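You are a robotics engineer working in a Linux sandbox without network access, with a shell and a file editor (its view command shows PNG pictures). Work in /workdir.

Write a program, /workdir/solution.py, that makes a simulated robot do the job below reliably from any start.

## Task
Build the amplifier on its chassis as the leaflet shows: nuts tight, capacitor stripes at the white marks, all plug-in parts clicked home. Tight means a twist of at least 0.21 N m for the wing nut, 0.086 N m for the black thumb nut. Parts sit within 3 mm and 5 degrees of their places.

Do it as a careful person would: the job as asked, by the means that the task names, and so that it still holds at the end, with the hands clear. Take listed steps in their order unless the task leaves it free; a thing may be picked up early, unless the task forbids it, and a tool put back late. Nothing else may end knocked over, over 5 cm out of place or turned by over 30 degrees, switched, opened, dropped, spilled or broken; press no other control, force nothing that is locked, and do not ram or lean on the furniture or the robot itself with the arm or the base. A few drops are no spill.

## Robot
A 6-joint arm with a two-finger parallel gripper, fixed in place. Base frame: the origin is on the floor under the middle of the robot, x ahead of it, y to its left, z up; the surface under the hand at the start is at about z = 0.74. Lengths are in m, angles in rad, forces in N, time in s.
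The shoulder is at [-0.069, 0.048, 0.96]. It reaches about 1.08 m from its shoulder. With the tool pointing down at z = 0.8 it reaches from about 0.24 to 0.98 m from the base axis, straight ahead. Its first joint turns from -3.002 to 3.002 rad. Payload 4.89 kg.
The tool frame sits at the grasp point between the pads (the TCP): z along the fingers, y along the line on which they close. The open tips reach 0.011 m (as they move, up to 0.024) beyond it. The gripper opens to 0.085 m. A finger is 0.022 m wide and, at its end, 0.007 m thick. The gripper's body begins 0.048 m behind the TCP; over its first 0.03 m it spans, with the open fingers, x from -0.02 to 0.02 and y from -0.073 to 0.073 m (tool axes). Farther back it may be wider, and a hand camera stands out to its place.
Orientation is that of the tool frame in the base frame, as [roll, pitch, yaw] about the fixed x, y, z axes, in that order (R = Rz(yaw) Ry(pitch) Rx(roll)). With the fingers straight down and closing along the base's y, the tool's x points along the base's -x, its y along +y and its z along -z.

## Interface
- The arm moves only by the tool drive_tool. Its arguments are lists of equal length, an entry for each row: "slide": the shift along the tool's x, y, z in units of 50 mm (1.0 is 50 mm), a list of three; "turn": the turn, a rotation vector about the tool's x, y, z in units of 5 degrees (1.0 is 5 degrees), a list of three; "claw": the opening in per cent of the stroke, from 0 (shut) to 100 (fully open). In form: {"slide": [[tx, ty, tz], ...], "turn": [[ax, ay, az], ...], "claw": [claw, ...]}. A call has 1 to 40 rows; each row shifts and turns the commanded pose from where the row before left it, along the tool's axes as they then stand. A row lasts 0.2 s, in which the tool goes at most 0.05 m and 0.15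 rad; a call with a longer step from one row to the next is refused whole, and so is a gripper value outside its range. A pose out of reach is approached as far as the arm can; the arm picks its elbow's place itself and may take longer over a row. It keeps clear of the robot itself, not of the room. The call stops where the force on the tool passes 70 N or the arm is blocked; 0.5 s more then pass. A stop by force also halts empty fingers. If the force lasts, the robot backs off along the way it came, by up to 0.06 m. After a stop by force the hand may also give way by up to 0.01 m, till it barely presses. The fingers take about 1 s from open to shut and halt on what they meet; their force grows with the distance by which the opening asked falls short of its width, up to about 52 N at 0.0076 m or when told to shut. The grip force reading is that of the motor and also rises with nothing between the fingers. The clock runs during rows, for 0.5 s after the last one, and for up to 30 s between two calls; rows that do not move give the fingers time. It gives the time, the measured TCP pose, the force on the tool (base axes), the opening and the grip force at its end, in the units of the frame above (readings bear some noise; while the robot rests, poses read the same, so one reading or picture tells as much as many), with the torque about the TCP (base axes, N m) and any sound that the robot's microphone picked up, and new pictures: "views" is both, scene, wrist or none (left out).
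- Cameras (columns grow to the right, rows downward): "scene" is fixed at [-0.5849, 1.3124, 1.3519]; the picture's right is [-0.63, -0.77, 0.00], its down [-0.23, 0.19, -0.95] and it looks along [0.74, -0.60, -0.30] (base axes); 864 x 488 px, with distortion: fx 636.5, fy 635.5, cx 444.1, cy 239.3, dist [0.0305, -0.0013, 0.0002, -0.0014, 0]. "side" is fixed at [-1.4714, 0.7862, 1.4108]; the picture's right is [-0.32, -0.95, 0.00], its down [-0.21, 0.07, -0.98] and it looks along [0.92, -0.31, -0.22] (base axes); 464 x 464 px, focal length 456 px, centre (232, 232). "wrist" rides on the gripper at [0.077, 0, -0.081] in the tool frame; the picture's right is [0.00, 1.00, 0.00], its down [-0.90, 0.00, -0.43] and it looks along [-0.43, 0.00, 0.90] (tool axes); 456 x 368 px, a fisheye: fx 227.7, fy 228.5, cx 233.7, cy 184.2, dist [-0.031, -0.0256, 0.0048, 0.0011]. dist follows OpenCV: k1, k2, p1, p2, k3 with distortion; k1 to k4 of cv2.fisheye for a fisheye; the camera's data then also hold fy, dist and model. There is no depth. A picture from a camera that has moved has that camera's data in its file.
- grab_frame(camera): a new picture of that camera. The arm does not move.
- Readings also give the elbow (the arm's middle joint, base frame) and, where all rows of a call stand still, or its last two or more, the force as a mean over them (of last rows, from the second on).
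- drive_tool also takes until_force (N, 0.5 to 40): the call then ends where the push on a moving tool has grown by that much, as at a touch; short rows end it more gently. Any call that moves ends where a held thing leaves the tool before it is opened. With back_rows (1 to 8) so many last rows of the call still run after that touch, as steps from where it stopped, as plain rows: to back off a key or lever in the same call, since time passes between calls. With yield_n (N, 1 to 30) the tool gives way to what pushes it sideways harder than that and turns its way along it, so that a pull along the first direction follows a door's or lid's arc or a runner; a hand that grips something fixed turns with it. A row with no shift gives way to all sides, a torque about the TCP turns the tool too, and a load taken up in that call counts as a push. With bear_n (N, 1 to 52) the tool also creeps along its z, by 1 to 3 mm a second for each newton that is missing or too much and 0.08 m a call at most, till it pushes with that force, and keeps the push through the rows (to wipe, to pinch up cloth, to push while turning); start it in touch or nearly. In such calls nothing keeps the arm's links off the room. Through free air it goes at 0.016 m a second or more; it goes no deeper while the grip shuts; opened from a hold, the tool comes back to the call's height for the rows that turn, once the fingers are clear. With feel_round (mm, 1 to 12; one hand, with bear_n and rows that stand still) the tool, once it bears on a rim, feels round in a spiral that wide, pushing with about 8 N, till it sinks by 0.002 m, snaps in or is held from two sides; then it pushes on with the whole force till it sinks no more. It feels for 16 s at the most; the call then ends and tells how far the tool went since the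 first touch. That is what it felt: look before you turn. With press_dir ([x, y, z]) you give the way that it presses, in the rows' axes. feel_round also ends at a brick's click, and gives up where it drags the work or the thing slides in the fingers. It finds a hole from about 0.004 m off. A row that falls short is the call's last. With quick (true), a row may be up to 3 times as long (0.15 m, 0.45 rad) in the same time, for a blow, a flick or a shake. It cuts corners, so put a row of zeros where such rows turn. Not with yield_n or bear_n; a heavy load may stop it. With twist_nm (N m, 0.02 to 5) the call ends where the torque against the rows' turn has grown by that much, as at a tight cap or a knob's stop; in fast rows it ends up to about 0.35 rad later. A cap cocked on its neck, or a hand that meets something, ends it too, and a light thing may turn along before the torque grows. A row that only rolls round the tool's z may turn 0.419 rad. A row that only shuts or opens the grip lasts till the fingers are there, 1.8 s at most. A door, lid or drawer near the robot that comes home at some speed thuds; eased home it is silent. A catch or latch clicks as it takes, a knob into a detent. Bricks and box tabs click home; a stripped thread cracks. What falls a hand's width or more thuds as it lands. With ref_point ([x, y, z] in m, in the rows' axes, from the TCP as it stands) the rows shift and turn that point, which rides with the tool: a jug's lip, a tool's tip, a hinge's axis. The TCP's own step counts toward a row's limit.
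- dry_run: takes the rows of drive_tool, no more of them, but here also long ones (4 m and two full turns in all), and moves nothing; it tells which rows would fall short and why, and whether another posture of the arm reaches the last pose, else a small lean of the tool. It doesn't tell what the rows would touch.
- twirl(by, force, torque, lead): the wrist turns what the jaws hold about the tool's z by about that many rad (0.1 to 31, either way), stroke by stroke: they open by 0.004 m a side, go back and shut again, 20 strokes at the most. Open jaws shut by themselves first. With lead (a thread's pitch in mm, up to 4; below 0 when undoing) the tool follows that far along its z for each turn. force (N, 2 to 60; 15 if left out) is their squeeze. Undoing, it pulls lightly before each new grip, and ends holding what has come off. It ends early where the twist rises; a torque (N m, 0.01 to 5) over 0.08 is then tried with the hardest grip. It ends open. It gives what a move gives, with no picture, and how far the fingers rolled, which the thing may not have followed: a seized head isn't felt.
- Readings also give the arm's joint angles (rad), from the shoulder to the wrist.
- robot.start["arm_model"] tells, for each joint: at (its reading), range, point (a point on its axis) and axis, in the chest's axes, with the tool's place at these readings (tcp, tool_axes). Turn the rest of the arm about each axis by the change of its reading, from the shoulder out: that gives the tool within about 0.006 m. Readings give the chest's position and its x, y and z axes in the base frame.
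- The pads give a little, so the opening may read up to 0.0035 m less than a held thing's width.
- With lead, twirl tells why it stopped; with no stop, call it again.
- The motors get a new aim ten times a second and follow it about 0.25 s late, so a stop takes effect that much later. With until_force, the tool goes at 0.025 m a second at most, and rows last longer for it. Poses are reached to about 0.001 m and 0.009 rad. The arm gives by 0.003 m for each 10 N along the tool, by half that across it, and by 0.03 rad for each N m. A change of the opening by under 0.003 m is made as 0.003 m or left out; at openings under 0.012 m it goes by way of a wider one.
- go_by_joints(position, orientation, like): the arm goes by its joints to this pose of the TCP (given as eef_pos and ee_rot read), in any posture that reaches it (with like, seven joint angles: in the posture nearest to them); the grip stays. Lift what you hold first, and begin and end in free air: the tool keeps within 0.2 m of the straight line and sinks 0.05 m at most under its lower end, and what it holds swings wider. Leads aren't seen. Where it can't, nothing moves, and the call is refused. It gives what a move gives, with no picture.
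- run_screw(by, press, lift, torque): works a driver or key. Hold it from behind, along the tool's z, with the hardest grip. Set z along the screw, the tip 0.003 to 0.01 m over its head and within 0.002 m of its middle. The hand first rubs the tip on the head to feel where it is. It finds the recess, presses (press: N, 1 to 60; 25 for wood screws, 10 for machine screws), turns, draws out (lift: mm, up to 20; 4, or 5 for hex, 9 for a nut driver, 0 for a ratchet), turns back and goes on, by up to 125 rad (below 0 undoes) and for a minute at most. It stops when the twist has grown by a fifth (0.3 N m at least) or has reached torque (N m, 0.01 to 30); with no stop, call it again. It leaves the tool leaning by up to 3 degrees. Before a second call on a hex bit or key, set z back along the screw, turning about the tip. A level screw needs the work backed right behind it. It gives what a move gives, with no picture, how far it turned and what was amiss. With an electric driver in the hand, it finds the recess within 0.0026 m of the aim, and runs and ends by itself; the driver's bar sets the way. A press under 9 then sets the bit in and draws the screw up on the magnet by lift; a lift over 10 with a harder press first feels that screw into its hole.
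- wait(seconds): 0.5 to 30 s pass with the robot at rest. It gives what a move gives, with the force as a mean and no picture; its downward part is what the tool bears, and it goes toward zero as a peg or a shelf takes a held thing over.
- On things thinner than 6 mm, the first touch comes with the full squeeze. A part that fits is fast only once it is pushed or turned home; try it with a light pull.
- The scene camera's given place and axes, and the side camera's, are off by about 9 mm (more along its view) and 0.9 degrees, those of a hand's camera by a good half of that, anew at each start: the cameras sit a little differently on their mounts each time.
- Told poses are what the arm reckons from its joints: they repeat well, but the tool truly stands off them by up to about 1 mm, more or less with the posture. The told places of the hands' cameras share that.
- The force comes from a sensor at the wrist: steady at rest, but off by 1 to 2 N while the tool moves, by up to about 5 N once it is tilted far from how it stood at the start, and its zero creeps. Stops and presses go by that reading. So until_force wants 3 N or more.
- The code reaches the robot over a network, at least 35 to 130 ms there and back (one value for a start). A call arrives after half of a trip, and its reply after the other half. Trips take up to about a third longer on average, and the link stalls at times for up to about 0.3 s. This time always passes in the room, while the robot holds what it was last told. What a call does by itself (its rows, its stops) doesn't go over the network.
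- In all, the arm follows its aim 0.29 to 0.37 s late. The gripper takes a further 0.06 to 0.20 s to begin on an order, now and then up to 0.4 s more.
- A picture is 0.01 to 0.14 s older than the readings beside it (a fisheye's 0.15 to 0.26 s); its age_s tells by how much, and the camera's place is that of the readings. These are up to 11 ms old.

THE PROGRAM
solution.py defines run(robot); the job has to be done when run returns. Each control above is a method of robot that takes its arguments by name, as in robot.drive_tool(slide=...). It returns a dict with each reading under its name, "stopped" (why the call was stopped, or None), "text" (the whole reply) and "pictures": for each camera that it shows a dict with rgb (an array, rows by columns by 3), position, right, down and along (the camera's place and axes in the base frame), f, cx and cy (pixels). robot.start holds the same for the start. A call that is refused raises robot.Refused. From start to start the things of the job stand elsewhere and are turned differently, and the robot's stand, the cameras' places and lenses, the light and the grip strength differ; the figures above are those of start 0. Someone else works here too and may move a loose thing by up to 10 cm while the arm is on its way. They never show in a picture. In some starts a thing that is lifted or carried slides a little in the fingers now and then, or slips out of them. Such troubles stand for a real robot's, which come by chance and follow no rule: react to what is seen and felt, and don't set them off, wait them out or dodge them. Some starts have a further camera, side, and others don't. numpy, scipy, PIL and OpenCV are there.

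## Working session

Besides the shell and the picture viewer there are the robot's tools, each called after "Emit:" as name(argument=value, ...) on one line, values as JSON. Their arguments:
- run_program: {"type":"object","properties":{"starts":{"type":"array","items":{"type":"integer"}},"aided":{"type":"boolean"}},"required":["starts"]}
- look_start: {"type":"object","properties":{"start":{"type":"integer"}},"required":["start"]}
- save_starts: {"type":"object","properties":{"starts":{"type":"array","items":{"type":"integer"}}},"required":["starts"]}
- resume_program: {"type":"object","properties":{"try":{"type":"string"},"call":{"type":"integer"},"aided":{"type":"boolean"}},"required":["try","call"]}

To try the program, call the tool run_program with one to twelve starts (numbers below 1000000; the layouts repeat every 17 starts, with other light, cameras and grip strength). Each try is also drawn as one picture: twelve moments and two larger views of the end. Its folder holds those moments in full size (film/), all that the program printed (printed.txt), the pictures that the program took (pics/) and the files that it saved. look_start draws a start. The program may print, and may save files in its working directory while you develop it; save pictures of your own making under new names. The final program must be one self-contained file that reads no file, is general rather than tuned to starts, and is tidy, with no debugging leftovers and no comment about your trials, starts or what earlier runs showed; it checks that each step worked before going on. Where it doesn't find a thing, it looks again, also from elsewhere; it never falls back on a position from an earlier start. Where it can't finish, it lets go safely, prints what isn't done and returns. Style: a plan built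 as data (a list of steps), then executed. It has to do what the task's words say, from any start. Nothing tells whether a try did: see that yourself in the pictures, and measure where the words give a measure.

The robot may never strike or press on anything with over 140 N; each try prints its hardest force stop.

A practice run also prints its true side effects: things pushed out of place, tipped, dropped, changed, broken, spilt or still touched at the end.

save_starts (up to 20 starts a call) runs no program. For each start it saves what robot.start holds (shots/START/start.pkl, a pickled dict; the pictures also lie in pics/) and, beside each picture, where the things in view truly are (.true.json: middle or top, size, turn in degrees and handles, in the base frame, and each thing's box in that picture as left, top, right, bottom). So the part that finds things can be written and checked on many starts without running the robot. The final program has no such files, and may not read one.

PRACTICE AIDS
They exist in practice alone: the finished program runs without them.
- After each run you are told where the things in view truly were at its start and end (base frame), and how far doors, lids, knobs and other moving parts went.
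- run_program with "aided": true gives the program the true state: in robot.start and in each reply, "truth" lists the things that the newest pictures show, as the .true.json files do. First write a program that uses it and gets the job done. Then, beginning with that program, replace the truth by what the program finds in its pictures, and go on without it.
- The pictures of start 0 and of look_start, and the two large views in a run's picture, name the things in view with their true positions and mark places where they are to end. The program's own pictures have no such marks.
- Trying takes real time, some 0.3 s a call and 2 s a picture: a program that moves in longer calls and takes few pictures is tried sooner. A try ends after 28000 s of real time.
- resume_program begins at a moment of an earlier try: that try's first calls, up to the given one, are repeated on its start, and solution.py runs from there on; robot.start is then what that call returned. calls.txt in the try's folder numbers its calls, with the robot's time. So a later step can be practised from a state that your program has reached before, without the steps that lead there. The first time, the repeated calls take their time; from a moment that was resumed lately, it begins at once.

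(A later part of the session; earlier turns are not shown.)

```bash
cd /workdir; cat src/p00*.py src/p05*.py src/p40*.py src/p70*.py
```

```text
"""Builds the stereo amplifier on its chassis, in the order of its leaflet.

Every part has a small solid model. The models are fitted to the hand camera's pictures to find
the parts, and they serve to plan grips and ways that are free. The job is the list PLAN.
"""
import itertools
import math
from dataclasses import dataclass

import cv2
import numpy as np
from scipy.spatial.transform import Rotation

MM = 0.001
DEG = math.pi / 180
X, Y, Z = np.eye(3)
BENCH_HEIGHT = 0.74
HIGH = 1.06


class Setback(Exception):
    """Something went otherwise than planned. Another attempt may mend it."""


class Impasse(Exception):
    """Something went wrong that another attempt would only make worse."""


# ---------------------------------------------------------------- poses (4 x 4 matrices)

def shift(x=0.0, y=0.0, z=0.0):
    pose = np.eye(4)
    pose[:3, 3] = x, y, z
    return pose


def turn(vector):
    pose = np.eye(4)
    pose[:3, :3] = Rotation.from_rotvec(vector).as_matrix()
    return pose


def nudge(six):
    """The pose for a shift (three numbers) and a rotation vector (three more)."""
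    return shift(*six[:3]) @ turn(six[3:])


def as_six(pose):
    return np.r_[pose[:3, 3], Rotation.from_matrix(pose[:3, :3]).as_rotvec()]


def inverse(pose):
    back = np.eye(4)
    back[:3, :3] = pose[:3, :3].T
    back[:3, 3] = -pose[:3, 3] @ pose[:3, :3]
    return back


def carry(pose, points):
    return np.asarray(points) @ pose[:3, :3].T + pose[:3, 3]


def place_of(pose):
    return pose[:3, 3]


def turned_about(pose, point, vector):
    return shift(*point) @ turn(vector) @ shift(*-np.asarray(point)) @ pose


def heading(vector):
    return math.atan2(vector[1], vector[0])


def length(vector):
    return float(np.linalg.norm(vector))


def lengths(vectors):
    return np.sqrt(np.einsum('...k,...k->...', vectors, vectors))


def unit(vectors):
    return vectors / np.maximum(lengths(vectors), 1e-12)[..., None]


def wrapped(angle):
    return (angle + math.pi) % math.tau - math.pi
# ---------------------------------------------------------------- the gripper's shape

STROKE = 0.085
FINGER_LINK = 0.05715
CAMERA_IN_TOOL = shift(0.0774, 0.0, -0.0814) @ turn(-25.5 * DEG * Y) @ turn(90 * DEG * Z)


def link_angle(gap):
    return math.asin(gap / 2 / FINGER_LINK - 0.096)


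def tip_depth(gap):
    """How far the finger tips reach beyond the TCP at this opening."""
    return 0.011 + FINGER_LINK * (math.cos(link_angle(gap)) - math.cos(link_angle(STROKE)))


def finger_solids(gap):
    tip, half = tip_depth(gap) / MM, gap / 2 / MM
    return [Solid('hand', size, span, (0, side * (half + size[1] / 2)))
            for side in (-1, 1)
            for size, span in (((22, 7.5), (tip - 38, tip)), ((16, 13), (tip - 38, tip - 14)),
                               ((28, 32), (tip - 80, tip - 40)))]


def finger_points(gap):
    """Points on both fingers' skin, and the room that each of them wants."""
    tip, half = tip_depth(gap) / MM, gap / 2 / MM
    points = []
    for back, wide, thick, room, count in (
            (0, 11, 7.5, 0.4, 7), (2, 11, 7.5, 0.4, 3), (4, 11, 7.5, 0.4, 3), (6, 11, 8, 0.4, 3),
            (9, 11, 9, 0.6, 5), (14, 11, 13, 0.8, 5), (22, 11, 13, 1, 3), (30, 11, 14, 1, 3),
            (40, 14, 31, 1, 5), (52, 19, 33, 3, 3), (68, 19, 36, 3, 3)):
        points += [(x * wide, side * (half + y * thick), tip - back, room)
                   for x in np.linspace(-1, 1, count) for side in (-1, 1)
                   for y in ((0, 0.33, 0.67, 1) if back in (0, 40) else (0, 1))]
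    return np.array(points) * MM


# Balls (x, y, z, radius) that hold the gripper's body and the camera, with room to spare.
HAND_BALLS = np.array([(0, y, -68, 25) for y in (-45, -22, 0, 22, 45)]
                      + [(0, 0, z, 44) for z in (-105, -135, -165, -195)]
                      + [(84, 0, -92, 25), (58, 0, -106, 20), (-30, 0, -95, 26)]) * MM


def finger_balls(gap):
    """Balls that hold the fingers on their way through the air."""
    tip, half = tip_depth(gap) / MM, gap / 2 / MM
    return np.array([(0, side * (half + out), tip - back, radius) for side in (-1, 1) for back, out, radius
                     in ((4, 4, 16), (22, 7, 18), (48, 16, 27), (72, 18, 29))]) * MM
# ---------------------------------------------------------------- the arm

STRAIGHT_DOWN = np.diag([-1.0, 1.0, -1.0, 1.0])
AIM_STEP = np.array([0.6 * MM] * 3 + [0.006] * 3)


def pointing_down(point, yaw, lean=0.0):
    """The tool at a point, its camera behind it as seen along yaw, its tips leaning forward."""
    return shift(*point) @ turn(yaw * Z) @ STRAIGHT_DOWN @ turn(-lean * Y)


class Kinematics:
    """The six joints, elbow up, with the lengths of the robot's own arm model."""

    def __init__(self, start):
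        model = start['arm_model']
        points, axes = np.array(model['point']), np.array(model['axis'])
        side = axes[1]
        flat = points - np.outer(points @ side, side)
        self.base = points[0] + start['chest position']
        self.upper, self.fore = length(flat[3] - flat[1]), length(flat[4] - flat[3])
        self.elbow_aside, self.aside = (points[[3, 5]] - points[0]) @ side
        self.wrist = (points[6] - points[5]) @ -axes[5]
        self.hand = (np.array(model['tcp']) - points[5]) @ axes[6]
        self.limits = np.array([r for r in model['range'] if r[0] < r[1]])

    def joints(self, pose, spare=0.03):
        """The joint angles for a pose of the tool, or None where it is out of reach."""
        along = pose[:3, 2]
        centre = place_of(pose) - self.hand * along - self.base
        if length(centre[:2]) < self.aside + 0.1:
            return None
        first = heading(centre) - math.asin(self.aside / length(centre[:2]))
        out = np.array([math.cos(first), math.sin(first), 0])
        side = np.cross(Z, out)
        axis = unit(np.cross(along, side))
        root = centre - self.wrist * axis
        far, high = root @ out, root[2]
        cosine = (far ** 2 + high ** 2 - self.upper ** 2 - self.fore ** 2) / (2 * self.upper * self.fore)
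        if abs(cosine) > (0.985 if spare > 0 else 0.9995):
            return None
        third = math.acos(cosine)
        second = math.atan2(far, high) - math.atan2(self.fore * math.sin(third),
                                                    self.upper + self.fore * cosine)
        angles = np.array([first, second, third, second + third + math.atan2(axis[2], axis @ out),
                           math.acos(np.clip(along @ side, -1, 1)),
                           math.atan2(along @ np.cross(pose[:3, 0], axis), -axis @ pose[:3, 0])])
        inside = (angles > self.limits[:, 0] + spare) & (angles < self.limits[:, 1] - spare)
        return angles if inside.all() else None

    def chain(self, angles):
        """The elbow, the forearm's end, both wrist joints, and the tool's pose."""
        first, second, third, fourth, fifth, sixth = angles
        out = np.array([math.cos(first), math.sin(first), 0])
        side = np.cross(Z, out)
        elbow = (self.base + self.elbow_aside * side
                 + self.upper * (math.sin(second) * out + math.cos(second) * Z))
        end = elbow + self.fore * (math.sin(second + third) * out + math.cos(second + third) * Z)
        root = end + (self.aside - self.elbow_aside) * side
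        pitch = fourth - second - third
        axis = math.cos(pitch) * out + math.sin(pitch) * Z
        centre = root + self.wrist * axis
        along = math.cos(fifth) * side + math.sin(fifth) * np.cross(side, axis)
        across = -math.cos(sixth) * axis - math.sin(sixth) * np.cross(along, axis)
        pose = shift(*(centre + self.hand * along))
        pose[:3, :3] = np.array([across, np.cross(along, across), along]).T
        return np.array([elbow, end, root, centre]), pose

    def raised(self, angles, height):
        """The posture after lifting the tool from the shoulder, if the height is above zero."""
        swing = max(0, height) / length((self.chain(angles)[0][2] - self.base)[:2])
        return angles - swing * np.array([0, 1, 0, 1, 0, 0])

    @staticmethod
    def between(first, last, per_row=1):
        """Postures on the way from one to another, so many for each row that it takes."""
        rows = 1 + int(np.abs((last - first) / [0.045, 0.045, 0.08, 0.12, 0.12, 0.12]).max())
        return np.linspace(first, last, rows * per_row + 1)[1:]


class Arm:
    """Drives the tool through poses in the base frame and keeps the newest readings."""

    def __init__(self, robot):
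        self.robot = robot
        self.kinematics = Kinematics(robot.start)
        self.lens = Lens()
        self.heard, self.lost = '', False
        self.note(robot.start)
        self.aim = self.pose
        self.claw = min(100.0, 100 * self.gap / STROKE)

    def note(self, reply):
        self.reply = reply
        self.pose = shift(*reply['eef_pos'])
        self.pose[:3, :3] = Rotation.from_euler('xyz', reply['ee_rot']).as_matrix()
        self.gap = reply['finger_gap']
        self.force = np.array(reply.get('mean force', reply['ft_force']))
        self.twist = float(np.array(reply['torque']) @ -self.pose[:3, 2])
        self.heard += reply.get('heard') or ''
        self.stopped = reply['stopped']
        self.lost = self.lost or 'left the tool' in (self.stopped or '')

    def call(self, control, **arguments):
        try:
            self.note(control(**arguments))
        except self.robot.Refused as refusal:
            raise Setback(f'the robot refused a move: {refusal}') from refusal

    def follow(self, poses, pace=0.045, rest=0, loaded=False, **options):
        """Goes through the poses by at most pace per row, then rests for some rows.

        Returns whether it got through. The rows count from the commanded pose, which the tool
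        follows only to a step; unless it is loaded, the readings correct what is known of it.
        """
        rows, last = [], self.aim
        for pose in poses:
            move = as_six(inverse(last) @ pose)
            count = 1 + int(max(length(move[:3]) / pace, length(move[3:]) / (3.1 * pace)))
            stations = [last @ nudge(move * k / count) for k in range(count + 1)]
            rows += [as_six(inverse(a) @ b) for a, b in zip(stations, stations[1:])]
            last = pose
        rows = np.array(rows + [np.zeros(6)] * rest)
        for first in range(0, len(rows), 40):
            some = rows[first:first + 40]
            self.call(self.robot.drive_tool, slide=(some[:, :3] / 0.05).tolist(),
                      turn=(some[:, 3:] / (5 * DEG)).tolist(), claw=[self.claw] * len(some),
                      views='none', **options)
            if self.stopped:
                self.aim = self.pose
                return False
        self.aim = self.pose if 'bear_n' in options or 'yield_n' in options else last
        if rest and not loaded:
            self.aim = self.pose @ nudge(np.clip(as_six(inverse(self.pose) @ self.aim),
                                                 -AIM_STEP, AIM_STEP))
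        return True

    def go_exactly(self, pose):
        """A short way through the air by the joints, which the rows' steps do not blur."""
        angles = Rotation.from_matrix(pose[:3, :3]).as_euler('xyz')
        self.call(self.robot.go_by_joints, position=place_of(pose).tolist(), orientation=angles.tolist(),
                  like=list(self.reply['joint angles']))
        self.aim = self.pose if self.stopped else pose

    def grip(self, gap):
        self.claw, self.lost = float(np.clip(100 * gap / STROKE, 0, 100)), False
        self.follow([], rest=1, loaded=True)

    def steady_twist(self):
        twists = []
        for _ in range(5):
            self.follow([], rest=1, loaded=True)
            twists.append(self.twist)
        return float(np.mean(twists))

    def look(self):
        view = View(self.robot.grab_frame(camera='wrist')['pictures']['wrist'], self.lens, self.gap)
        self.lens.note(self.pose, view.told)
        return view
# ---------------------------------------------------------------- going about

def above(pose, height):
    return shift(0, 0, height) @ pose


class Pilot:
    """Takes the hand, and what it holds, through the air. hold is the tool's pose in that thing's frame."""

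    def __init__(self, robot):
        self.arm = Arm(robot)
        self.world = World()
        self.planner = Planner(self.world, self.arm.kinematics)
        self.held = self.hold = None

    def go(self, poses, **options):
        if not self.arm.follow(poses, **options):
            raise Setback(f'the arm stopped: {self.arm.stopped}')

    def go_warily(self, pose, force=8):
        """A straight way that ends at a touch. One stop alone may come from the sensor's noise."""
        for _ in range(2):
            if self.arm.follow([pose], pace=0.005, rest=2, until_force=force):
                return True
        return False

    def balls(self, gap):
        """Balls round the fingers, as they are and at a gap, and round their load (tool frame)."""
        balls = [finger_balls(self.arm.gap), finger_balls(gap)]
        if self.held:
            points = carry(inverse(self.hold), self.held.kind.skin)
            balls.append(np.c_[points, np.full(len(points), 0.004)])
        return balls

    def clear_of(self, tool, balls):
        """The lowest pose straight over one of the tool in which the balls have room."""
        for _ in range(20):
            angles = self.arm.kinematics.joints(tool, -0.02)
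            if (angles is None or self.arm.kinematics.joints(above(tool, 0.005)) is None
                    or self.planner.body_room([angles], balls)[0] > 0.008):
                break
            tool = above(tool, 0.005)
        return tool

    def travel(self, goal, gap=None):
        """Goes to a pose in the air. On the way, empty fingers go to the gap if one is given."""
        balls = self.balls(self.arm.gap if gap is None else gap)
        first, last = self.clear_of(self.arm.aim, balls), self.clear_of(goal, balls)
        legs = self.planner.way(first, last, balls)
        if legs is None:
            raise Setback('there is no free way')
        if first is not self.arm.aim:
            self.go([first], pace=0.02, rest=1)
        if gap is not None:
            self.arm.claw = 100 * gap / STROKE
        self.go([pose for leg in legs for pose in leg + leg[-1:]], rest=2)
        if last is not goal and not self.go_warily(goal):
            raise Setback('the hand met something on its way down')

    def can_reach(self, tool):
        balls = self.balls(STROKE)
        return self.planner.way(self.clear_of(self.arm.aim, balls), tool, balls) is not None

    def look_from(self, tool):
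        self.travel(tool, STROKE)
        return self.arm.look()
```

```bash
cd /workdir; cat src/p60*.py
```

```text
# ---------------------------------------------------------------- what is known to stand where

@dataclass(eq=False)
class Thing:
    """likeness: how well the search bore it out; merit: how well close views did, if there were any;
    handled: it has been in the hand, so its kind is certain; fell: it has fallen, so it may lie anyhow."""
    kind: Kind
    pose: np.ndarray
    fitted: bool = False
    likeness: float = 1.0
    merit: float = None
    handled: bool = False
    fell: bool = False

    @property
    def doubted(self):
        return self.merit is not None and self.merit < self.kind.sure

    @property
    def middle(self):
        return self.kind.middle_at(self.pose)

    def outline(self):
        return cv2.convexHull(np.float32(carry(self.pose, self.kind.corners)[:, :2]))

    def covers(self, point, margin):
        return cv2.pointPolygonTest(self.outline(), (float(point[0]), float(point[1])), True) > -margin

    def overlaps(self, other):
        outlines = [np.float32(thing.outline() / MM) for thing in (self, other)]
        return cv2.intersectConvexConvex(*outlines)[0] > 0.1 * min(map(cv2.contourArea, outlines))


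class World:
    """The things with a model, and the relief of all else.

    claims are the places in the relief that things account for; snags, the tool's poses in which a
    grip has just failed.
    """

    FAR = 0.03

    def __init__(self):
        self.things, self.claims, self.snags = [], [], []
        self.level = BENCH_HEIGHT
        self.relief = self.roofs = None

    def start_from(self, relief):
        self.things, self.claims = [], []
        self.relief, self.level = relief, relief.frame[2, 3]

    def add(self, thing):
        self.things.append(thing)
        self.claim(thing)

    def claim(self, thing):
        self.claims.append((thing, thing.kind, thing.pose))
        self.update_relief()

    def disclaim(self, thing):
        self.claims = [claim for claim in self.claims if claim[0] is not thing]
        self.update_relief()

    def update_relief(self):
        self.relief.leave_out(claim[1:] for claim in self.claims)
        discs = [cv2.getStructuringElement(cv2.MORPH_ELLIPSE, (n, n)) for n in (3, 11, 21)]
        self.roofs = [cv2.dilate(self.relief.heights, disc) for disc in discs]

    def fitted(self, kind):
        return next(thing for thing in self.things if thing.fitted and thing.kind is kind)

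    def move_assembly(self, member, pose):
        """Moves the chassis and all that is fitted to it so that one of them comes to a pose."""
        change = pose @ inverse(member.pose)
        for thing in self.things:
            if thing.fitted:
                thing.pose = change @ thing.pose

    def decks(self):
        """The broad things on which a part may land, each with the height of its main face."""
        return [(thing, carry(thing.pose, thing.kind.solids[0].corners)[:, 2].max()) for thing in self.things
                if thing.kind.radius > 0.025 and thing.kind is not LEAFLET and not thing.doubted]

    def scene(self, point, without=(), within=0.08):
        """The models that may show near a point."""
        return [(thing.kind.solids, thing.pose) for thing in self.things if thing not in without
                and not thing.doubted and length(thing.middle - point) < thing.kind.radius + within]

    def rivals(self, thing):
        """The loose parts that are supposed to be where a thing on the bench is."""
        return [other for other in self.things if other is not thing and other.kind.grips
                and not other.fitted and not thing.fell and other.overlaps(thing)]

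    def around(self, thing):
        return self.scene(thing.middle, [thing, *self.rivals(thing)])

    def snags_at(self, point):
        return [tool for tool in self.snags if length(place_of(tool) - point) < 0.03]

    def headroom(self, points, radii):
        """The room that is left between each of some balls and the bench with its relief."""
        roof = 0 if self.relief is None else np.choose(
            np.digitize(radii, (0.008, 0.032)), [self.relief.at(r, points) for r in self.roofs])
        return points[..., 2] - radii - self.level - roof

    def room(self, points, radii, without=(), only=None):
        """The room, up to FAR, that is left round each of some balls."""
        flat, radii = points.reshape(-1, 3), np.broadcast_to(radii, points.shape[:-1]).ravel()
        room = np.full(len(flat), self.FAR)
        if only is None:
            room = np.minimum(room, self.headroom(flat, radii))
        centre = flat.mean(0)
        extent = (lengths(flat - centre) + radii).max() + self.FAR
        for thing in only or self.things:
            if thing in without or length(thing.middle - centre) > thing.kind.radius + extent:
                continue
            near = np.flatnonzero(lengths(flat - thing.middle) < thing.kind.radius + radii + self.FAR)
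            local = carry(inverse(thing.pose), flat[near])
            for solid in thing.kind.solids:
                close = lengths(local - solid.middle) < solid.radius + radii[near] + room[near]
                if close.any():
                    some = near[close]
                    room[some] = np.minimum(room[some], solid.distance(local[close]) - radii[some])
        return room.reshape(points.shape[:-1])

    def free_distance(self, without):
        """For each cell of the relief, how far the nearest thing or edge of the bench is."""
        free = np.uint8(self.relief.bench & (self.relief.heights == 0))
        for thing in self.things:
            if thing not in without:
                corners = self.relief.index(carry(thing.pose, thing.kind.corners))
                cv2.fillConvexPoly(free, cv2.convexHull(np.int32(np.rint(corners))), 0)
        return cv2.distanceTransform(free, cv2.DIST_L2, 5) * self.relief.PITCH


# ---------------------------------------------------------------- planning grips and ways

HOVER = 0.045
LEAN_LIMIT = 62 * DEG


@dataclass
class Move:
    """A way to take a thing to a goal. hold is the tool's pose in the thing's frame."""
    cost: float
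    hold: np.ndarray
    width: float
    opening: float
    source: np.ndarray
    goal: np.ndarray


def lean_of(tool):
    return math.acos(np.clip(-tool[2, 2], -1, 1))


def righted(kind, pose, stance, share=1.0):
    """A pose turned to a stance the shortest way, or by a share of that way."""
    up = max((same[:3, :3] @ stance[2, :3] for same in kind.same_as(pose)), key=lambda vector: vector[2])
    turned = turn(unit(np.cross(up, Z)) * share * math.acos(np.clip(up[2], -1, 1))) @ pose
    return kind.resting(turned, kind.middle_at(pose), kind.lowest(pose))


def grip_frames(kind, pose):
    """Each grip of a kind with each way to turn the finger tips, which stand at the grip's middle."""
    rolls = kind.cylinder and abs(pose[2, 2]) < 0.9
    for grip in kind.grips:
        level = heading(pose[2, :2]) + 90 * DEG * grip.axis[0] if rolls else 0
        spins = range(SPINS // kind.twins if kind.cylinder else 1)
        other, steps = X if grip.axis[2] else Z, range(1 if grip.axis[2] and kind.cylinder else 24)
        for spin, sign, step in itertools.product(spins, (1, -1), steps):
            frame = np.eye(4)
            frame[:3, :3] = np.array([np.cross(other, sign * grip.axis), sign * grip.axis, -other]).T
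            spun = turn((level + spin * math.tau / SPINS) * Z)
            frame = spun @ shift(*grip.patch.mean(0)) @ frame @ turn(step * 15 * DEG * Y)
            yield grip, frame, carry(inverse(frame) @ spun, grip.patch)


def seatings(patch, least):
    """Where the tips may stand from a grip's middle, and how well the pads cover its faces there."""
    deepest = min(patch[:, 2].max() / MM + 5, 34 + patch[:, 2].min() / MM)
    places = np.array([(x, 0, z) for x in (0, -2, 2, -4, 4, -6, 6, -8, 8)
                       for z in np.arange(deepest, patch[:, 2].min() / MM + 2.5, -1.0)]) * MM
    away = patch - places[:, None]
    cover = np.clip(np.minimum(0.011 - np.abs(away[..., 0]), -away[..., 2]) / 0.002, 0, 1).mean(1)
    worth = 1 - 0.75 * (1 - cover) / (1 - least) - 25 * np.abs(places[:, 0])
    return places[cover > least], worth[cover > least]


class Planner:
    def __init__(self, world, kinematics):
        self.world, self.kinematics = world, kinematics

    def body_balls(self, angles, extra=()):
        """Balls round the wrist, the forearm and the hand's body, and more in the tool's frame."""
        (elbow, end, root, centre), tool = self.kinematics.chain(angles)
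        balls = np.vstack([HAND_BALLS, *extra])
        return np.vstack([np.c_[carry(tool, balls[:, :3]), balls[:, 3]], [*centre, 0.068], [*root, 0.068],
                          *[[*(end + (elbow - end) * k / 4), 0.066] for k in range(3)]])

    def body_room(self, postures, extra=(), without=()):
        balls = np.array([self.body_balls(angles, extra) for angles in postures])
        return self.world.room(balls[..., :3], balls[..., 3], without).min(1)

    def view_posture(self, tool):
        """The joint angles for looking from a pose with open fingers; None where there is no room."""
        angles = self.kinematics.joints(tool, 0.1)
        if angles is None or angles[2] < 0.3 or abs(math.sin(angles[4])) < 0.35:
            return None
        return angles if self.body_room([angles], [finger_balls(STROKE)])[0] > 0.009 else None

    def posture_cost(self, tool, without=()):
        """How awkward it is for the arm to come down to this pose; None where it cannot."""
        angles = self.kinematics.joints(tool, 0.12)
        if angles is None or self.kinematics.joints(shift(0, 0, HOVER + 0.02) @ tool) is None:
            return None
        room = self.body_room([angles], without=without)[0]
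        if room < 0 or abs(math.sin(angles[4])) < 0.35:
            return None
        failed = sum(np.abs(np.diag(inverse(snag) @ tool)).min() > 0.9
                     for snag in self.world.snags_at(place_of(tool)))
        return (0.3 * max(0, 1 - room / 0.015) + 0.3 * max(0, 0.6 - angles[2])
                + 0.01 * angles[5] ** 2 + 0.15 * lean_of(tool) ** 2 + 0.8 * failed)

    def seating_costs(self, thing, pose, tips, grip, places):
        """The cost of each place of the tips about a pose of the tips; inf where they do not fit."""
        tool = tips @ shift(0, 0, -tip_depth(grip.width))
        skin = np.vstack([finger_points(grip.opening), finger_points(grip.width + 0.0025)])
        lowest = (carry(tool, skin[:, :3])[:, 2] - skin[:, 3]).min() + places @ tool[2, :3]
        floor = thing.kind.lowest(pose) + MM if thing.kind.cradled else self.world.level - grip.dip
        fit, costs = np.flatnonzero(lowest > floor), np.full(len(places), np.inf)
        cost = self.posture_cost(tool, [thing]) if len(fit) else None
        if cost is not None:
            points = carry(tool, skin[None, :, :3] + places[fit, None])
            own = self.world.room(points, skin[:, 3], only=[Thing(thing.kind, pose)]).min(1)
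            points += grip.dip * Z
            ground = self.world.headroom(points, skin[:, 3]).min(1)
            room = self.world.room(points, skin[:, 3], [thing], only=self.world.things).min(1)
            cost += np.array([0.1, 0.5]) @ np.maximum(0, 1 - np.array([ground, room]) / 0.002)
            costs[fit] = np.where(np.min([ground, room, own], 0) > 0, cost, np.inf)
        return costs

    def moves(self, thing, goals, leans=(0, LEAN_LIMIT)):
        """Ways to take a thing to any of some poses, with a lean in a range there, best first."""
        kind, found, known = thing.kind, [], {}

        def suitable(poses, limits, spread):
            """The poses in which the frame leans within limits and its fingers stand about level."""
            ups = poses[:, 2, :3] @ frame[:3, :3]
            slopes, angles = np.abs(ups[:, 1]), np.arccos(np.clip(-ups[:, 2], -1, 1))
            good = (slopes < 0.4) & (limits[0] <= angles) & (angles <= limits[1])
            return poses[good & (slopes <= slopes[good].min(initial=1) + spread)]

        def costs_at(pose):
            tips = pose @ frame
            key = (grip, places.tobytes(), *np.round(tips[:3].ravel(), 4))
            if key not in known:
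                known[key] = self.seating_costs(thing, pose, tips, grip, places)
            return known[key] + 3 * abs(tips[2, 1])

        sources = np.array(kind.same_as(thing.pose))
        goals = np.array([same for goal in goals for same in kind.same_as(goal)]).reshape(-1, 4, 4)
        for grip, frame, patch in grip_frames(kind, thing.pose):
            starts, ends = suitable(sources, (0, LEAN_LIMIT), 1), suitable(goals, leans, 0.1)
            if not len(starts) or not len(ends):
                continue
            places, worth = seatings(patch, grip.least)
            start_costs = np.array([costs_at(start) for start in starts])
            for goal in ends if np.isfinite(start_costs).any() else ():
                total = grip.cost + costs_at(goal) + start_costs.min(0) - worth
                best = total.argmin()
                if np.isfinite(total[best]):
                    hold = frame @ shift(*places[best] - tip_depth(grip.width) * Z)
                    found.append(Move(total[best], hold, grip.width, grip.opening,
                                      starts[start_costs[:, best].argmin()], goal))
        return sorted(found, key=lambda move: move.cost)

    def spots(self, thing, towards, count=4):
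        """Roomy places on the bench, well within reach, to put a thing down on its way."""
        relief, free = self.world.relief, self.world.free_distance([thing])
        cells = relief.cells[..., :2]
        out = lengths(cells - self.kinematics.base[:2])
        way = lengths(cells - thing.middle[:2]) + lengths(cells - towards[:2])
        worth = np.minimum(free, thing.kind.radius + 0.06) - 0.06 * way - np.maximum(0, np.abs(out - 0.6) - 0.14)
        for _ in range(count):
            spot = cells.reshape(-1, 2)[worth.argmax()]
            worth[lengths(cells - spot) < 0.09] = -1
            yield spot, free

    def resting_places(self, thing, stance, spot, free):
        """Poses of a thing in a stance on a spot that leave room round it."""
        kind = thing.kind
        low, high = kind.corners.min(0), kind.corners.max(0)
        box = np.stack(np.meshgrid(*np.linspace(low, high, 9).T), -1).reshape(-1, 3)
        poses = [kind.resting(orientation, spot, self.world.level)
                 for tilt in (kind.tilts if stance is UPRIGHT else [0])
                 for orientation in orientations(kind, [stance @ turn(tilt * DEG * X)], 30)]
        return [pose for pose in poses if self.world.relief.at(free, carry(pose, box)).min() > 0.012]

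    def route(self, thing, goal, leans, stops):
        """The first move of a way to a goal on which a thing is put down so many times; or None.

        At its last stop it stands upright, if it is of a kind that can, and tilts little if it can.
        """
        if not stops:
            return next(iter(self.moves(thing, [goal], leans)), None)
        upright = [stance for stance in thing.kind.stances if stance is UPRIGHT]
        others = [stance for stance in thing.kind.stances + thing.kind.tumbles if stance is not UPRIGHT]
        source = thing.pose
        for stance in (upright or others) if stops == 1 else others:
            for spot, free in self.spots(thing, place_of(goal), 4 // stops):
                moves, tried = self.moves(thing, self.resting_places(thing, stance, spot, free)), []
                for move in sorted(moves, key=lambda move: move.cost + (0.8 < move.goal[2, 2] < 0.93)):
                    settled = righted(thing.kind, move.goal, stance)
                    if len(tried) < 12 // stops ** 2 and all(length(settled[:3, 2] - a) > 0.01 for a in tried):
                        tried.append(settled[:3, 2])
                        thing.pose = settled
                        onward = self.route(thing, goal, leans, stops - 1)
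                        thing.pose = source
                        if onward:
                            return move
        return None

    def way_out(self, thing):
        """A move that turns a thing as far as may be to how it is laid out, to settle; or None."""
        spot, free = next(self.spots(thing, thing.middle))
        for share, height in itertools.product((1, 5 / 6, 2 / 3, 1 / 2, 1 / 3, 0), (0, 0.005)):
            stance = righted(thing.kind, thing.pose, thing.kind.stances[0], share)
            goals = [shift(0, 0, height) @ pose for pose in self.resting_places(thing, stance, spot, free)]
            for move in self.moves(thing, goals):
                return move
        return None

    def rolls_over(self, tips, gap, thing):
        """The tool straight down with its tips at a point, rolls from there, and the room at each."""
        tool = pointing_down(tips + tip_depth(gap) * Z, heading(tips - self.kinematics.base))
        tool = tool @ turn(-self.kinematics.joints(tool, -1)[5] * Z)
        rolls, skin = np.arange(-160, 161, 2.5) * DEG, finger_points(gap)
        poses = [tool @ turn(roll * Z) for roll in rolls]
        room = self.world.room(np.array([carry(pose, skin[:, :3]) for pose in poses]), skin[:, 3], [thing])
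        return tool, rolls, np.where([self.posture_cost(pose, [thing]) is None for pose in poses], -1, room.min(1))

    def lifts(self, pose, angles, height):
        """Postures over a pose: swung up from the shoulder, straight up, and up towards the robot."""
        inward = np.r_[unit(self.kinematics.base[:2] - pose[:2, 3]), 0]
        places = [max(0, height) * (Z + slant * inward) for slant in (0, 0.6)]
        postures = [self.kinematics.joints(shift(*place) @ pose, -0.02) for place in places]
        return [self.kinematics.raised(angles, height)] + [other for other in postures if other is not None]

    def way(self, start, goal, extra, without=()):
        """Legs of tool poses from one pose in the air to another, as low as is free; or None."""
        def free(first, last):
            return self.body_room(self.kinematics.between(first, last, 4), extra, without).min() >= least

        ends = [self.kinematics.joints(pose, -0.02) for pose in (start, goal)]
        if ends[0] is None or ends[1] is None:
            return None
        least = min(0.008, *self.body_room(ends, extra, without) - 0.001)
        lower, higher = sorted((start[2, 3], goal[2, 3]))
        for level in [lower, *(higher + np.arange(0, 0.4, 0.025))]:
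            lifted = [next((up for up in self.lifts(pose, end, level - pose[2, 3]) if free(end, up)), None)
                      for pose, end in zip((start, goal), ends)]
            if lifted[0] is not None and lifted[1] is not None and free(*lifted):
                corners = [ends[0], *lifted, ends[1]]
                return [[self.kinematics.chain(q)[1] for q in self.kinematics.between(a, b)]
                        for a, b in zip(corners, corners[1:]) if length(a - b) > 1e-6]
        return None
```

```bash
cd /workdir; cat src/p75*.py
```

```text
# ---------------------------------------------------------------- finding things

# Places of the camera in the chassis's frame: (x, y) for a survey of the bench round it, for a
# closer sweep and for the assembly; (x, y, height, yaw, lean) for finding how it sits on the hand.
SURVEY = [(-0.4, -0.15), (-0.15, -0.17), (0.1, -0.17), (0.35, -0.17), (0.55, -0.15),
          (0.5, 0.08), (0.3, 0.08), (0, 0.02), (-0.35, 0.05)]
SWEEP = [(side * x, y) for side, y in ((1, -0.25), (-1, -0.08), (1, 0.1)) for x in np.linspace(-0.6, 0.6, 8)]
OVER_ASSEMBLY = [(-0.09, -0.05), (0.07, -0.05)]
GAUGING = [(0, -0.05, 0.2, 0, 0), (0.1, 0, 0.17, 1.5, 0), (-0.1, 0, 0.17, -1.5, 0),
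           (0, -0.16, 0.15, 0, 0.5), (0.024, 0.018, 0.19, 2.2, -0.3), (-0.024, 0.018, 0.19, -2.2, -0.3)]
BIG = [BOARD, PAD, DISC, RING, COVER, CONTROL, CARD, CAPACITOR, CARD_RACK]
SMALL = [RELAY, FUSE, WING_NUT, THUMB_NUT, ORANGE_KNOB, GREY_KNOB]
SIGHT = np.array([-0.35, 0, 0.937])


def camera_at(point, yaw, lean=0.0):
    """The pose of the tool that puts its camera at a point."""
    tool = pointing_down((0, 0, 0), yaw, lean)
    return shift(*point - carry(tool, place_of(CAMERA_IN_TOOL))) @ tool


class Scout:
    """Looks for things with the hand camera and enters them in the world.

    fall is where the hand was when it lost a part, as long as that part is not picked up again.
    A fallen part shows against earlier views: records of the assembly, and those of the stock.
    """

    def __init__(self, pilot, counts):
        self.pilot, self.counts = pilot, counts
        self.arm, self.world, self.planner = pilot.arm, pilot.world, pilot.planner
        self.chassis = None
        self.fall, self.records, self.stock = None, [], []

    def take_stock(self):
        self.pilot.go([above(self.arm.aim, max(0, HIGH - self.arm.aim[2, 3]))])
        overview = self.find_chassis()
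        self.stock = self.survey(SURVEY, 0.33)
        views = self.stock + [overview]
        self.map_bench(views)
        self.gauge_lens(overview)
        self.map_bench(views)
        for kinds in [[kind] for kind in BIG] + [SMALL]:
            self.enter(views, kinds)
        self.enter_stand()

    def enter_stand(self):
        """The stand is as pale as the bench, but the two parts on its posts tell where it is."""
        posts = [thing.middle for thing in self.world.things
                 if thing.kind in (PAD, DISC) and thing.middle[2] > self.world.level + 0.01]
        if len(posts) == 2 and abs(length(posts[1] - posts[0]) - 0.085) < 0.006:
            place = shift(*np.mean(posts, 0)[:2], self.world.level)
            self.world.add(Thing(STAND, place @ turn(heading(posts[1] - posts[0]) * Z)))

    def within_reach(self, tool):
        """The tool's pose, drawn towards the robot as far as needed; None if that does not help."""
        inward = np.r_[unit(self.arm.kinematics.base[:2] - tool[:2, 3]), 0]
        for step in np.arange(0, 0.3, 0.015):
            if self.planner.view_posture(shift(*step * inward) @ tool) is not None:
                return shift(*step * inward) @ tool
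        return None

    def find_chassis(self):
        """Looks round from high up, and returns a view from over the chassis."""
        for out, bearing in itertools.product((0.42, 0.62), (35, -15, 80, -60, 120, -105, 160, -150)):
            place = self.arm.kinematics.base + out * turn(bearing * DEG * Z)[:3, 0]
            tool = self.within_reach(camera_at(np.r_[place[:2], HIGH + 0.08], bearing * DEG))
            guess = None if tool is None else chassis_guess(self.pilot.look_from(tool))
            if guess is None:
                continue
            yaw = heading(place_of(guess))
            tool = self.within_reach(camera_at(place_of(guess) + turn(yaw * Z)[:3, :3] @ (-0.08, 0, 0.4), yaw))
            if tool is None:
                continue
            view = self.pilot.look_from(tool)
            guess = chassis_guess(view)
            if guess is not None:
                pose, score = fit_chassis(view, guess)
                if score > 0.1:
                    self.chassis = Thing(CHASSIS, pose, fitted=True)
                    return view
        raise Setback('the chassis is not to be seen')

    def survey(self, stations, height, yaw=0.0):
        """Views from those of some stations that the arm can get to."""
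        frame, views = self.chassis.pose, []
        for x, y in stations:
            tool = self.within_reach(camera_at(carry(frame, (x, y, height)), heading(frame[:3, 1]) + yaw))
            if tool is not None and self.pilot.can_reach(tool):
                views.append(self.pilot.look_from(tool))
        return views

    def record_assembly(self):
        if self.fall is None:
            self.records = self.survey(OVER_ASSEMBLY, 0.2)

    def lose_track(self, thing):
        """Notes that a part may have moved or toppled where it was left."""
        thing.fell, self.fall = True, thing.middle

    def revisit(self, earlier_views):
        views = []
        for earlier in earlier_views:
            if self.pilot.can_reach(earlier.tool):
                views.append(self.pilot.look_from(earlier.tool))
                views[-1].earlier = earlier
        return views

    def map_bench(self, views):
        relief = Relief(views, self.chassis.pose)
        leaflet = relief.leaflet()
        self.world.start_from(relief)
        self.world.add(self.chassis)
        if leaflet is not None:
            self.world.add(Thing(LEAFLET, leaflet))

    def gauge_lens(self, overview):
        views, frame = [overview], self.chassis.pose
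        for x, y, height, yaw, lean in GAUGING:
            for more in (0, 0.03, 0.06, 0.09):
                tool = camera_at(carry(frame, (x, y, height + more)), heading(frame[:3, 1]) + yaw, lean)
                if self.planner.view_posture(tool) is not None:
                    views.append(self.pilot.look_from(tool))
                    break
        self.chassis.pose, = fit_lens(self.arm.lens, [(views, CHASSIS.solids, frame)])

    def enter(self, views, kinds):
        """Enters the likeliest sightings of some kinds, as many of each as are still missing."""
        def free(point, margin=0.002):
            return (self.world.relief.at(self.world.relief.bench, point)
                    and length(point - self.chassis.middle) < 0.75
                    and not any(length((thing.middle - point)[:2]) < 0.008 if thing.doubted
                                else thing.covers(point, margin)
                                for thing in self.world.things if thing.kind not in (CARD_RACK, STAND)))

        around = [(CHASSIS.solids, self.chassis.pose)]
        found = [Thing(kind, pose, likeness=likeness) for kind in kinds for rest in kind.rests
                 for likeness, pose in sightings(views, kind, self.world.level + rest, free, around)]
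        for thing in sorted(found, key=lambda thing: -thing.likeness):
            known = sum(other.kind is thing.kind and not other.doubted for other in self.world.things)
            if thing.likeness > 0.25 and known < self.counts.get(thing.kind, 1) and free(thing.middle, 0.004):
                self.world.things = [other for other in self.world.things
                                     if not (other.doubted and other.covers(thing.middle, 0.01))]
                self.world.add(thing)

    def suspects(self, views, kind):
        """What looks like a part that fell, be it on the bench or on other things; best first."""
        others = [thing for thing in self.world.things if thing.fitted or not (thing.doubted or thing.fell)]
        scene, found = [(thing.kind.solids, thing.pose) for thing in others], []
        built = [(thing.kind.solids, thing.pose) for thing in others if thing.fitted]
        decks = [(deck, level) for deck, level in self.world.decks() if deck.covers(self.fall, 0.2)]
        for deck, level in [(None, self.world.level), *decks]:
            def wanted(point):
                if deck:
                    return deck.covers(point, 0.5 * kind.radius)
                return self.world.relief.at(self.world.relief.bench, point) and not self.chassis.covers(point, 0)

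            def hints(view, *sought):
                if view.earlier is None:
                    return [point for point in patches(view, *sought)
                            if not any(thing.covers(point, 0) for thing in others)]
                return changes(view, *sought, () if view.earlier in self.records else built)

            for _, pose in sightings(views, kind, level, wanted, scene, hints, kind.stances + kind.tumbles)[:8]:
                judges = best_views(views, kind.middle_at(pose), 3)
                if judges:
                    merit, _ = borne_out(judges, kind, pose, ASKEW, scene)
                    likeness = (merit - length((place_of(pose) - self.fall)[:2])
                                - 0.2 * len(self.world.snags_at(kind.middle_at(pose))))
                    found.append(Thing(kind, pose, likeness=likeness, handled=True, fell=True))
        seen = [other for other in others if other.kind is kind]
        for thing in sorted(found, key=lambda thing: -thing.likeness):
            if all(length((other.middle - thing.middle)[:2]) > 0.6 * kind.radius for other in seen):
                seen.append(thing)
                yield thing

    def look_closely(self, thing, lean, yaw=None):
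        """A close view of a thing with about this lean, and heading if one is given; or None."""
        point, options = thing.middle, []
        roll = self.arm.reply['joint angles'][-1]
        distance = 0.165 + 0.5 * max(0, thing.kind.radius - 0.03)
        for towards, tilt, more in itertools.product(np.arange(24) * 15 * DEG, (0, 0.25, 0.5, 0.75), (0, 0.05)):
            tool = pointing_down((0, 0, 0), towards, tilt)
            eye = point - (distance + more) * tool[:3, :3] @ SIGHT
            tool = camera_at(eye, towards, tilt)
            angles = self.planner.view_posture(tool)
            if angles is not None:
                line = point + np.outer(np.arange(0.02, 0.12, 0.008), unit(eye - point))
                hidden = self.world.room(line, 0.006, [thing]).min() < 0
                astray = 0.1 * abs(angles[5] - roll) if yaw is None else abs(wrapped(towards - yaw))
                cost = 2 * abs(tilt - lean) + 10 * more + astray + 0.04 * angles[5] ** 2 + 2 * hidden
                options.append((cost, tool))
        for _, tool in sorted(options, key=lambda option: option[0])[:12]:
            if self.pilot.can_reach(tool):
                return self.pilot.look_from(tool)
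        return None

    def identify(self, thing, views):
        """Corrects a thing's kind and pose by what views show in its place, and sets its merit."""
        around, found = self.world.around(thing), []
        for kind in SMALL if thing.kind in SMALL and not thing.handled else [thing.kind]:
            for rest, stance in itertools.product(kind.rests, kind.stances):
                level = self.world.level + rest
                likeness, pose = recognise_in_turn(views, kind, thing.middle, level, 0.008, around, [stance])
                pose, fit = fit_pose(views, kind.solids, pose, around=around)
                found.append((likeness + fit - clash(kind, pose, around), fit, kind, pose))
        thing.merit, fit, thing.kind, thing.pose = max(found, key=lambda option: option[0])
        if len(views) > 1:
            askew, better = fit_pose(views, thing.kind.solids, thing.pose, ASKEW, around, WIDE_TO_FINE)
            thing.merit += max(0, better - fit - 0.15)
            if better > fit + 0.3 and length(as_six(inverse(thing.pose) @ askew)[3:]) > 6 * DEG:
                thing.pose = askew

    def locate(self, thing, views):
        """Finds how a fallen part lies, be it on or against something else, and sets its merit."""
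        kind, point = thing.kind, thing.middle
        around, reach = self.world.around(thing), 0.006 + 0.3 * kind.radius
        merit, pose = borne_out(views, kind, thing.pose, ASKEW, around)
        found = [(merit - 0.15, pose)]
        levels = [level for deck, level in self.world.decks()
                  if deck is not thing and deck.covers(point, kind.radius)]
        if not self.chassis.covers(point, -kind.radius):
            levels.append(self.world.level)
        stable = kind.stances + kind.tumbles
        for stances in (stable, tumbled(kind))[:len(views)]:
            guesses = [recognise_in_turn(views, kind, point, level, reach, around, [stance])
                       for stance, level in itertools.product(stances, levels)]
            for _, guess in sorted(guesses, key=lambda guess: -guess[0])[:10]:
                if stances is stable:
                    found.append(borne_out(views, kind, guess, ON_LEVEL, around))
                if len(views) > 1:
                    merit, pose = borne_out(views, kind, guess, ASKEW, around)
                    found.append((merit - 0.15, pose))
            thing.merit, thing.pose = max(found, key=lambda option: option[0])
            if thing.merit > kind.sure + 0.45:
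                break

    def refit(self, thing, views):
        """Refines the pose of a thing that is known well."""
        around = self.world.around(thing)
        if thing.kind is CAPACITOR:
            thing.pose = by_stripe(views, thing.pose)
        thing.pose, _ = fit_pose(views, thing.kind.solids, thing.pose, around=around)
        if thing.kind is CAPACITOR:
            thing.pose = by_stripe(views, thing.pose)

    def examine(self, thing):
        """Looks at a thing from above and aslant, and returns the views."""
        kind, pose, views = thing.kind, thing.pose, [self.look_closely(thing, 0)]
        if views[0] is None:
            thing.merit = 0.0
            return []
        judge = self.locate if thing.fell else self.identify
        judge(thing, views)
        yaw = heading(thing.middle - views[0].eye) + math.copysign(1.5, self.arm.reply['joint angles'][-1])
        if abs(thing.pose[2, 2]) < 0.5 and kind.cylinder and (kind is CAPACITOR or thing.fell):
            yaw = heading(thing.pose[:3, 2])
        views += filter(None, [self.look_closely(thing, 0.5, yaw + more) for more in (0, math.pi)])
        judge(thing, views)
        if thing.kind is CAPACITOR:
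            self.refit(thing, views)
        if not thing.doubted:
            self.accept(thing, views)
        elif not thing.fell:
            if thing.merit < 0.6 * thing.kind.sure:
                thing.kind, thing.pose = kind, pose
            if all(paints_at(view, thing.middle) == BENCH for view in views):
                self.world.things.remove(thing)
            elif kind in SMALL:
                self.world.disclaim(thing)
            self.enter(views, [kind])
        return views

    def accept(self, thing, views):
        """Gives a thing its place, and refines the poses of its neighbours."""
        for rival in self.world.rivals(thing):
            self.world.things.remove(rival)
        if not thing.fell:
            self.world.claim(thing)
        for other in self.world.things:
            if (other is not thing and not other.fitted and other.kind is not LEAFLET
                    and other.covers(thing.middle, thing.kind.radius + 0.035)):
                pose, fit = fit_pose(views, other.kind.solids, other.pose, ON_LEVEL,
                                     self.world.around(other), WIDE_TO_FINE)
                if fit > 0.15:
                    other.pose = pose

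    def searches(self):
        """Sets of views, ever more thorough."""
        if self.fall is None:
            yield self.survey(SURVEY, 0.3, 0.5)
        else:
            nearest = sorted(self.stock, key=lambda view: length(view.eye - self.fall))
            yield self.revisit(nearest[:3] + self.records)
            yield self.revisit(nearest[3:])
        yield self.survey(SWEEP, 0.22)

    def candidates(self, kind):
        """What may be a part of this kind: things that are known, then what searches turn up, then
        what may have been mistaken or wrongly doubted."""
        def known(wanted, count):
            for _ in range(count):
                things = [thing for thing in self.world.things
                          if not thing.fitted and thing not in tried and wanted(thing)]
                if things:
                    tried.append(max(things, key=lambda thing: thing.likeness))
                    yield tried[-1]

        tried, alike = [], SMALL if kind in SMALL else [kind]
        yield from known(lambda thing: thing.kind is kind and not thing.doubted, 6)
        for views in self.searches():
            for _ in range(2):
                self.enter(views, [kind])
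                yield from known(lambda thing: thing.kind is kind and not thing.doubted, 2)
            yield from known(lambda thing: thing.kind in alike and thing.merit is None, 12)
            doubted = [thing for thing in self.world.things if thing.kind in alike and thing.doubted]
            yield from sorted(doubted, key=lambda thing: -thing.merit)[:2]

    def fallen_candidates(self, kind):
        """What may be the part that fell: what was last taken for it, and what searches turn up."""
        last = [thing for thing in self.world.things if thing.fell and not thing.fitted]
        elusive = [thing for thing in last if len(self.world.snags_at(thing.middle)) > 1]
        yield from (thing for thing in last if thing not in elusive)
        for views in self.searches():
            yield from itertools.islice(self.suspects(views, kind), 3)
            while elusive:
                yield elusive.pop()

    def confirm(self, thing, kind, share=1.0):
        """Close views of a thing, if they bear out its kind with a share of the usual merit."""
        self.world.things = [thing] + [other for other in self.world.things if other is not thing
                                       and (other.fitted or not (other.fell and thing.fell))]
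        views = self.examine(thing)
        return views if thing.kind is kind and thing.merit >= share * kind.sure else None

    def find(self, kind):
        """The loose parts of this kind that close views bear out, each with those views.

        A fallen part may lie half hidden, so the best of the doubted ones comes last.
        """
        doubted = []
        for thing in self.candidates(kind) if self.fall is None else self.fallen_candidates(kind):
            if views := self.confirm(thing, kind):
                yield thing, views
            elif thing.fell and thing.kind is kind:
                doubted.append(thing)
        for thing in sorted(doubted, key=lambda thing: -thing.merit)[:1]:
            if views := self.confirm(thing, kind, 0.6):
                yield thing, views
```

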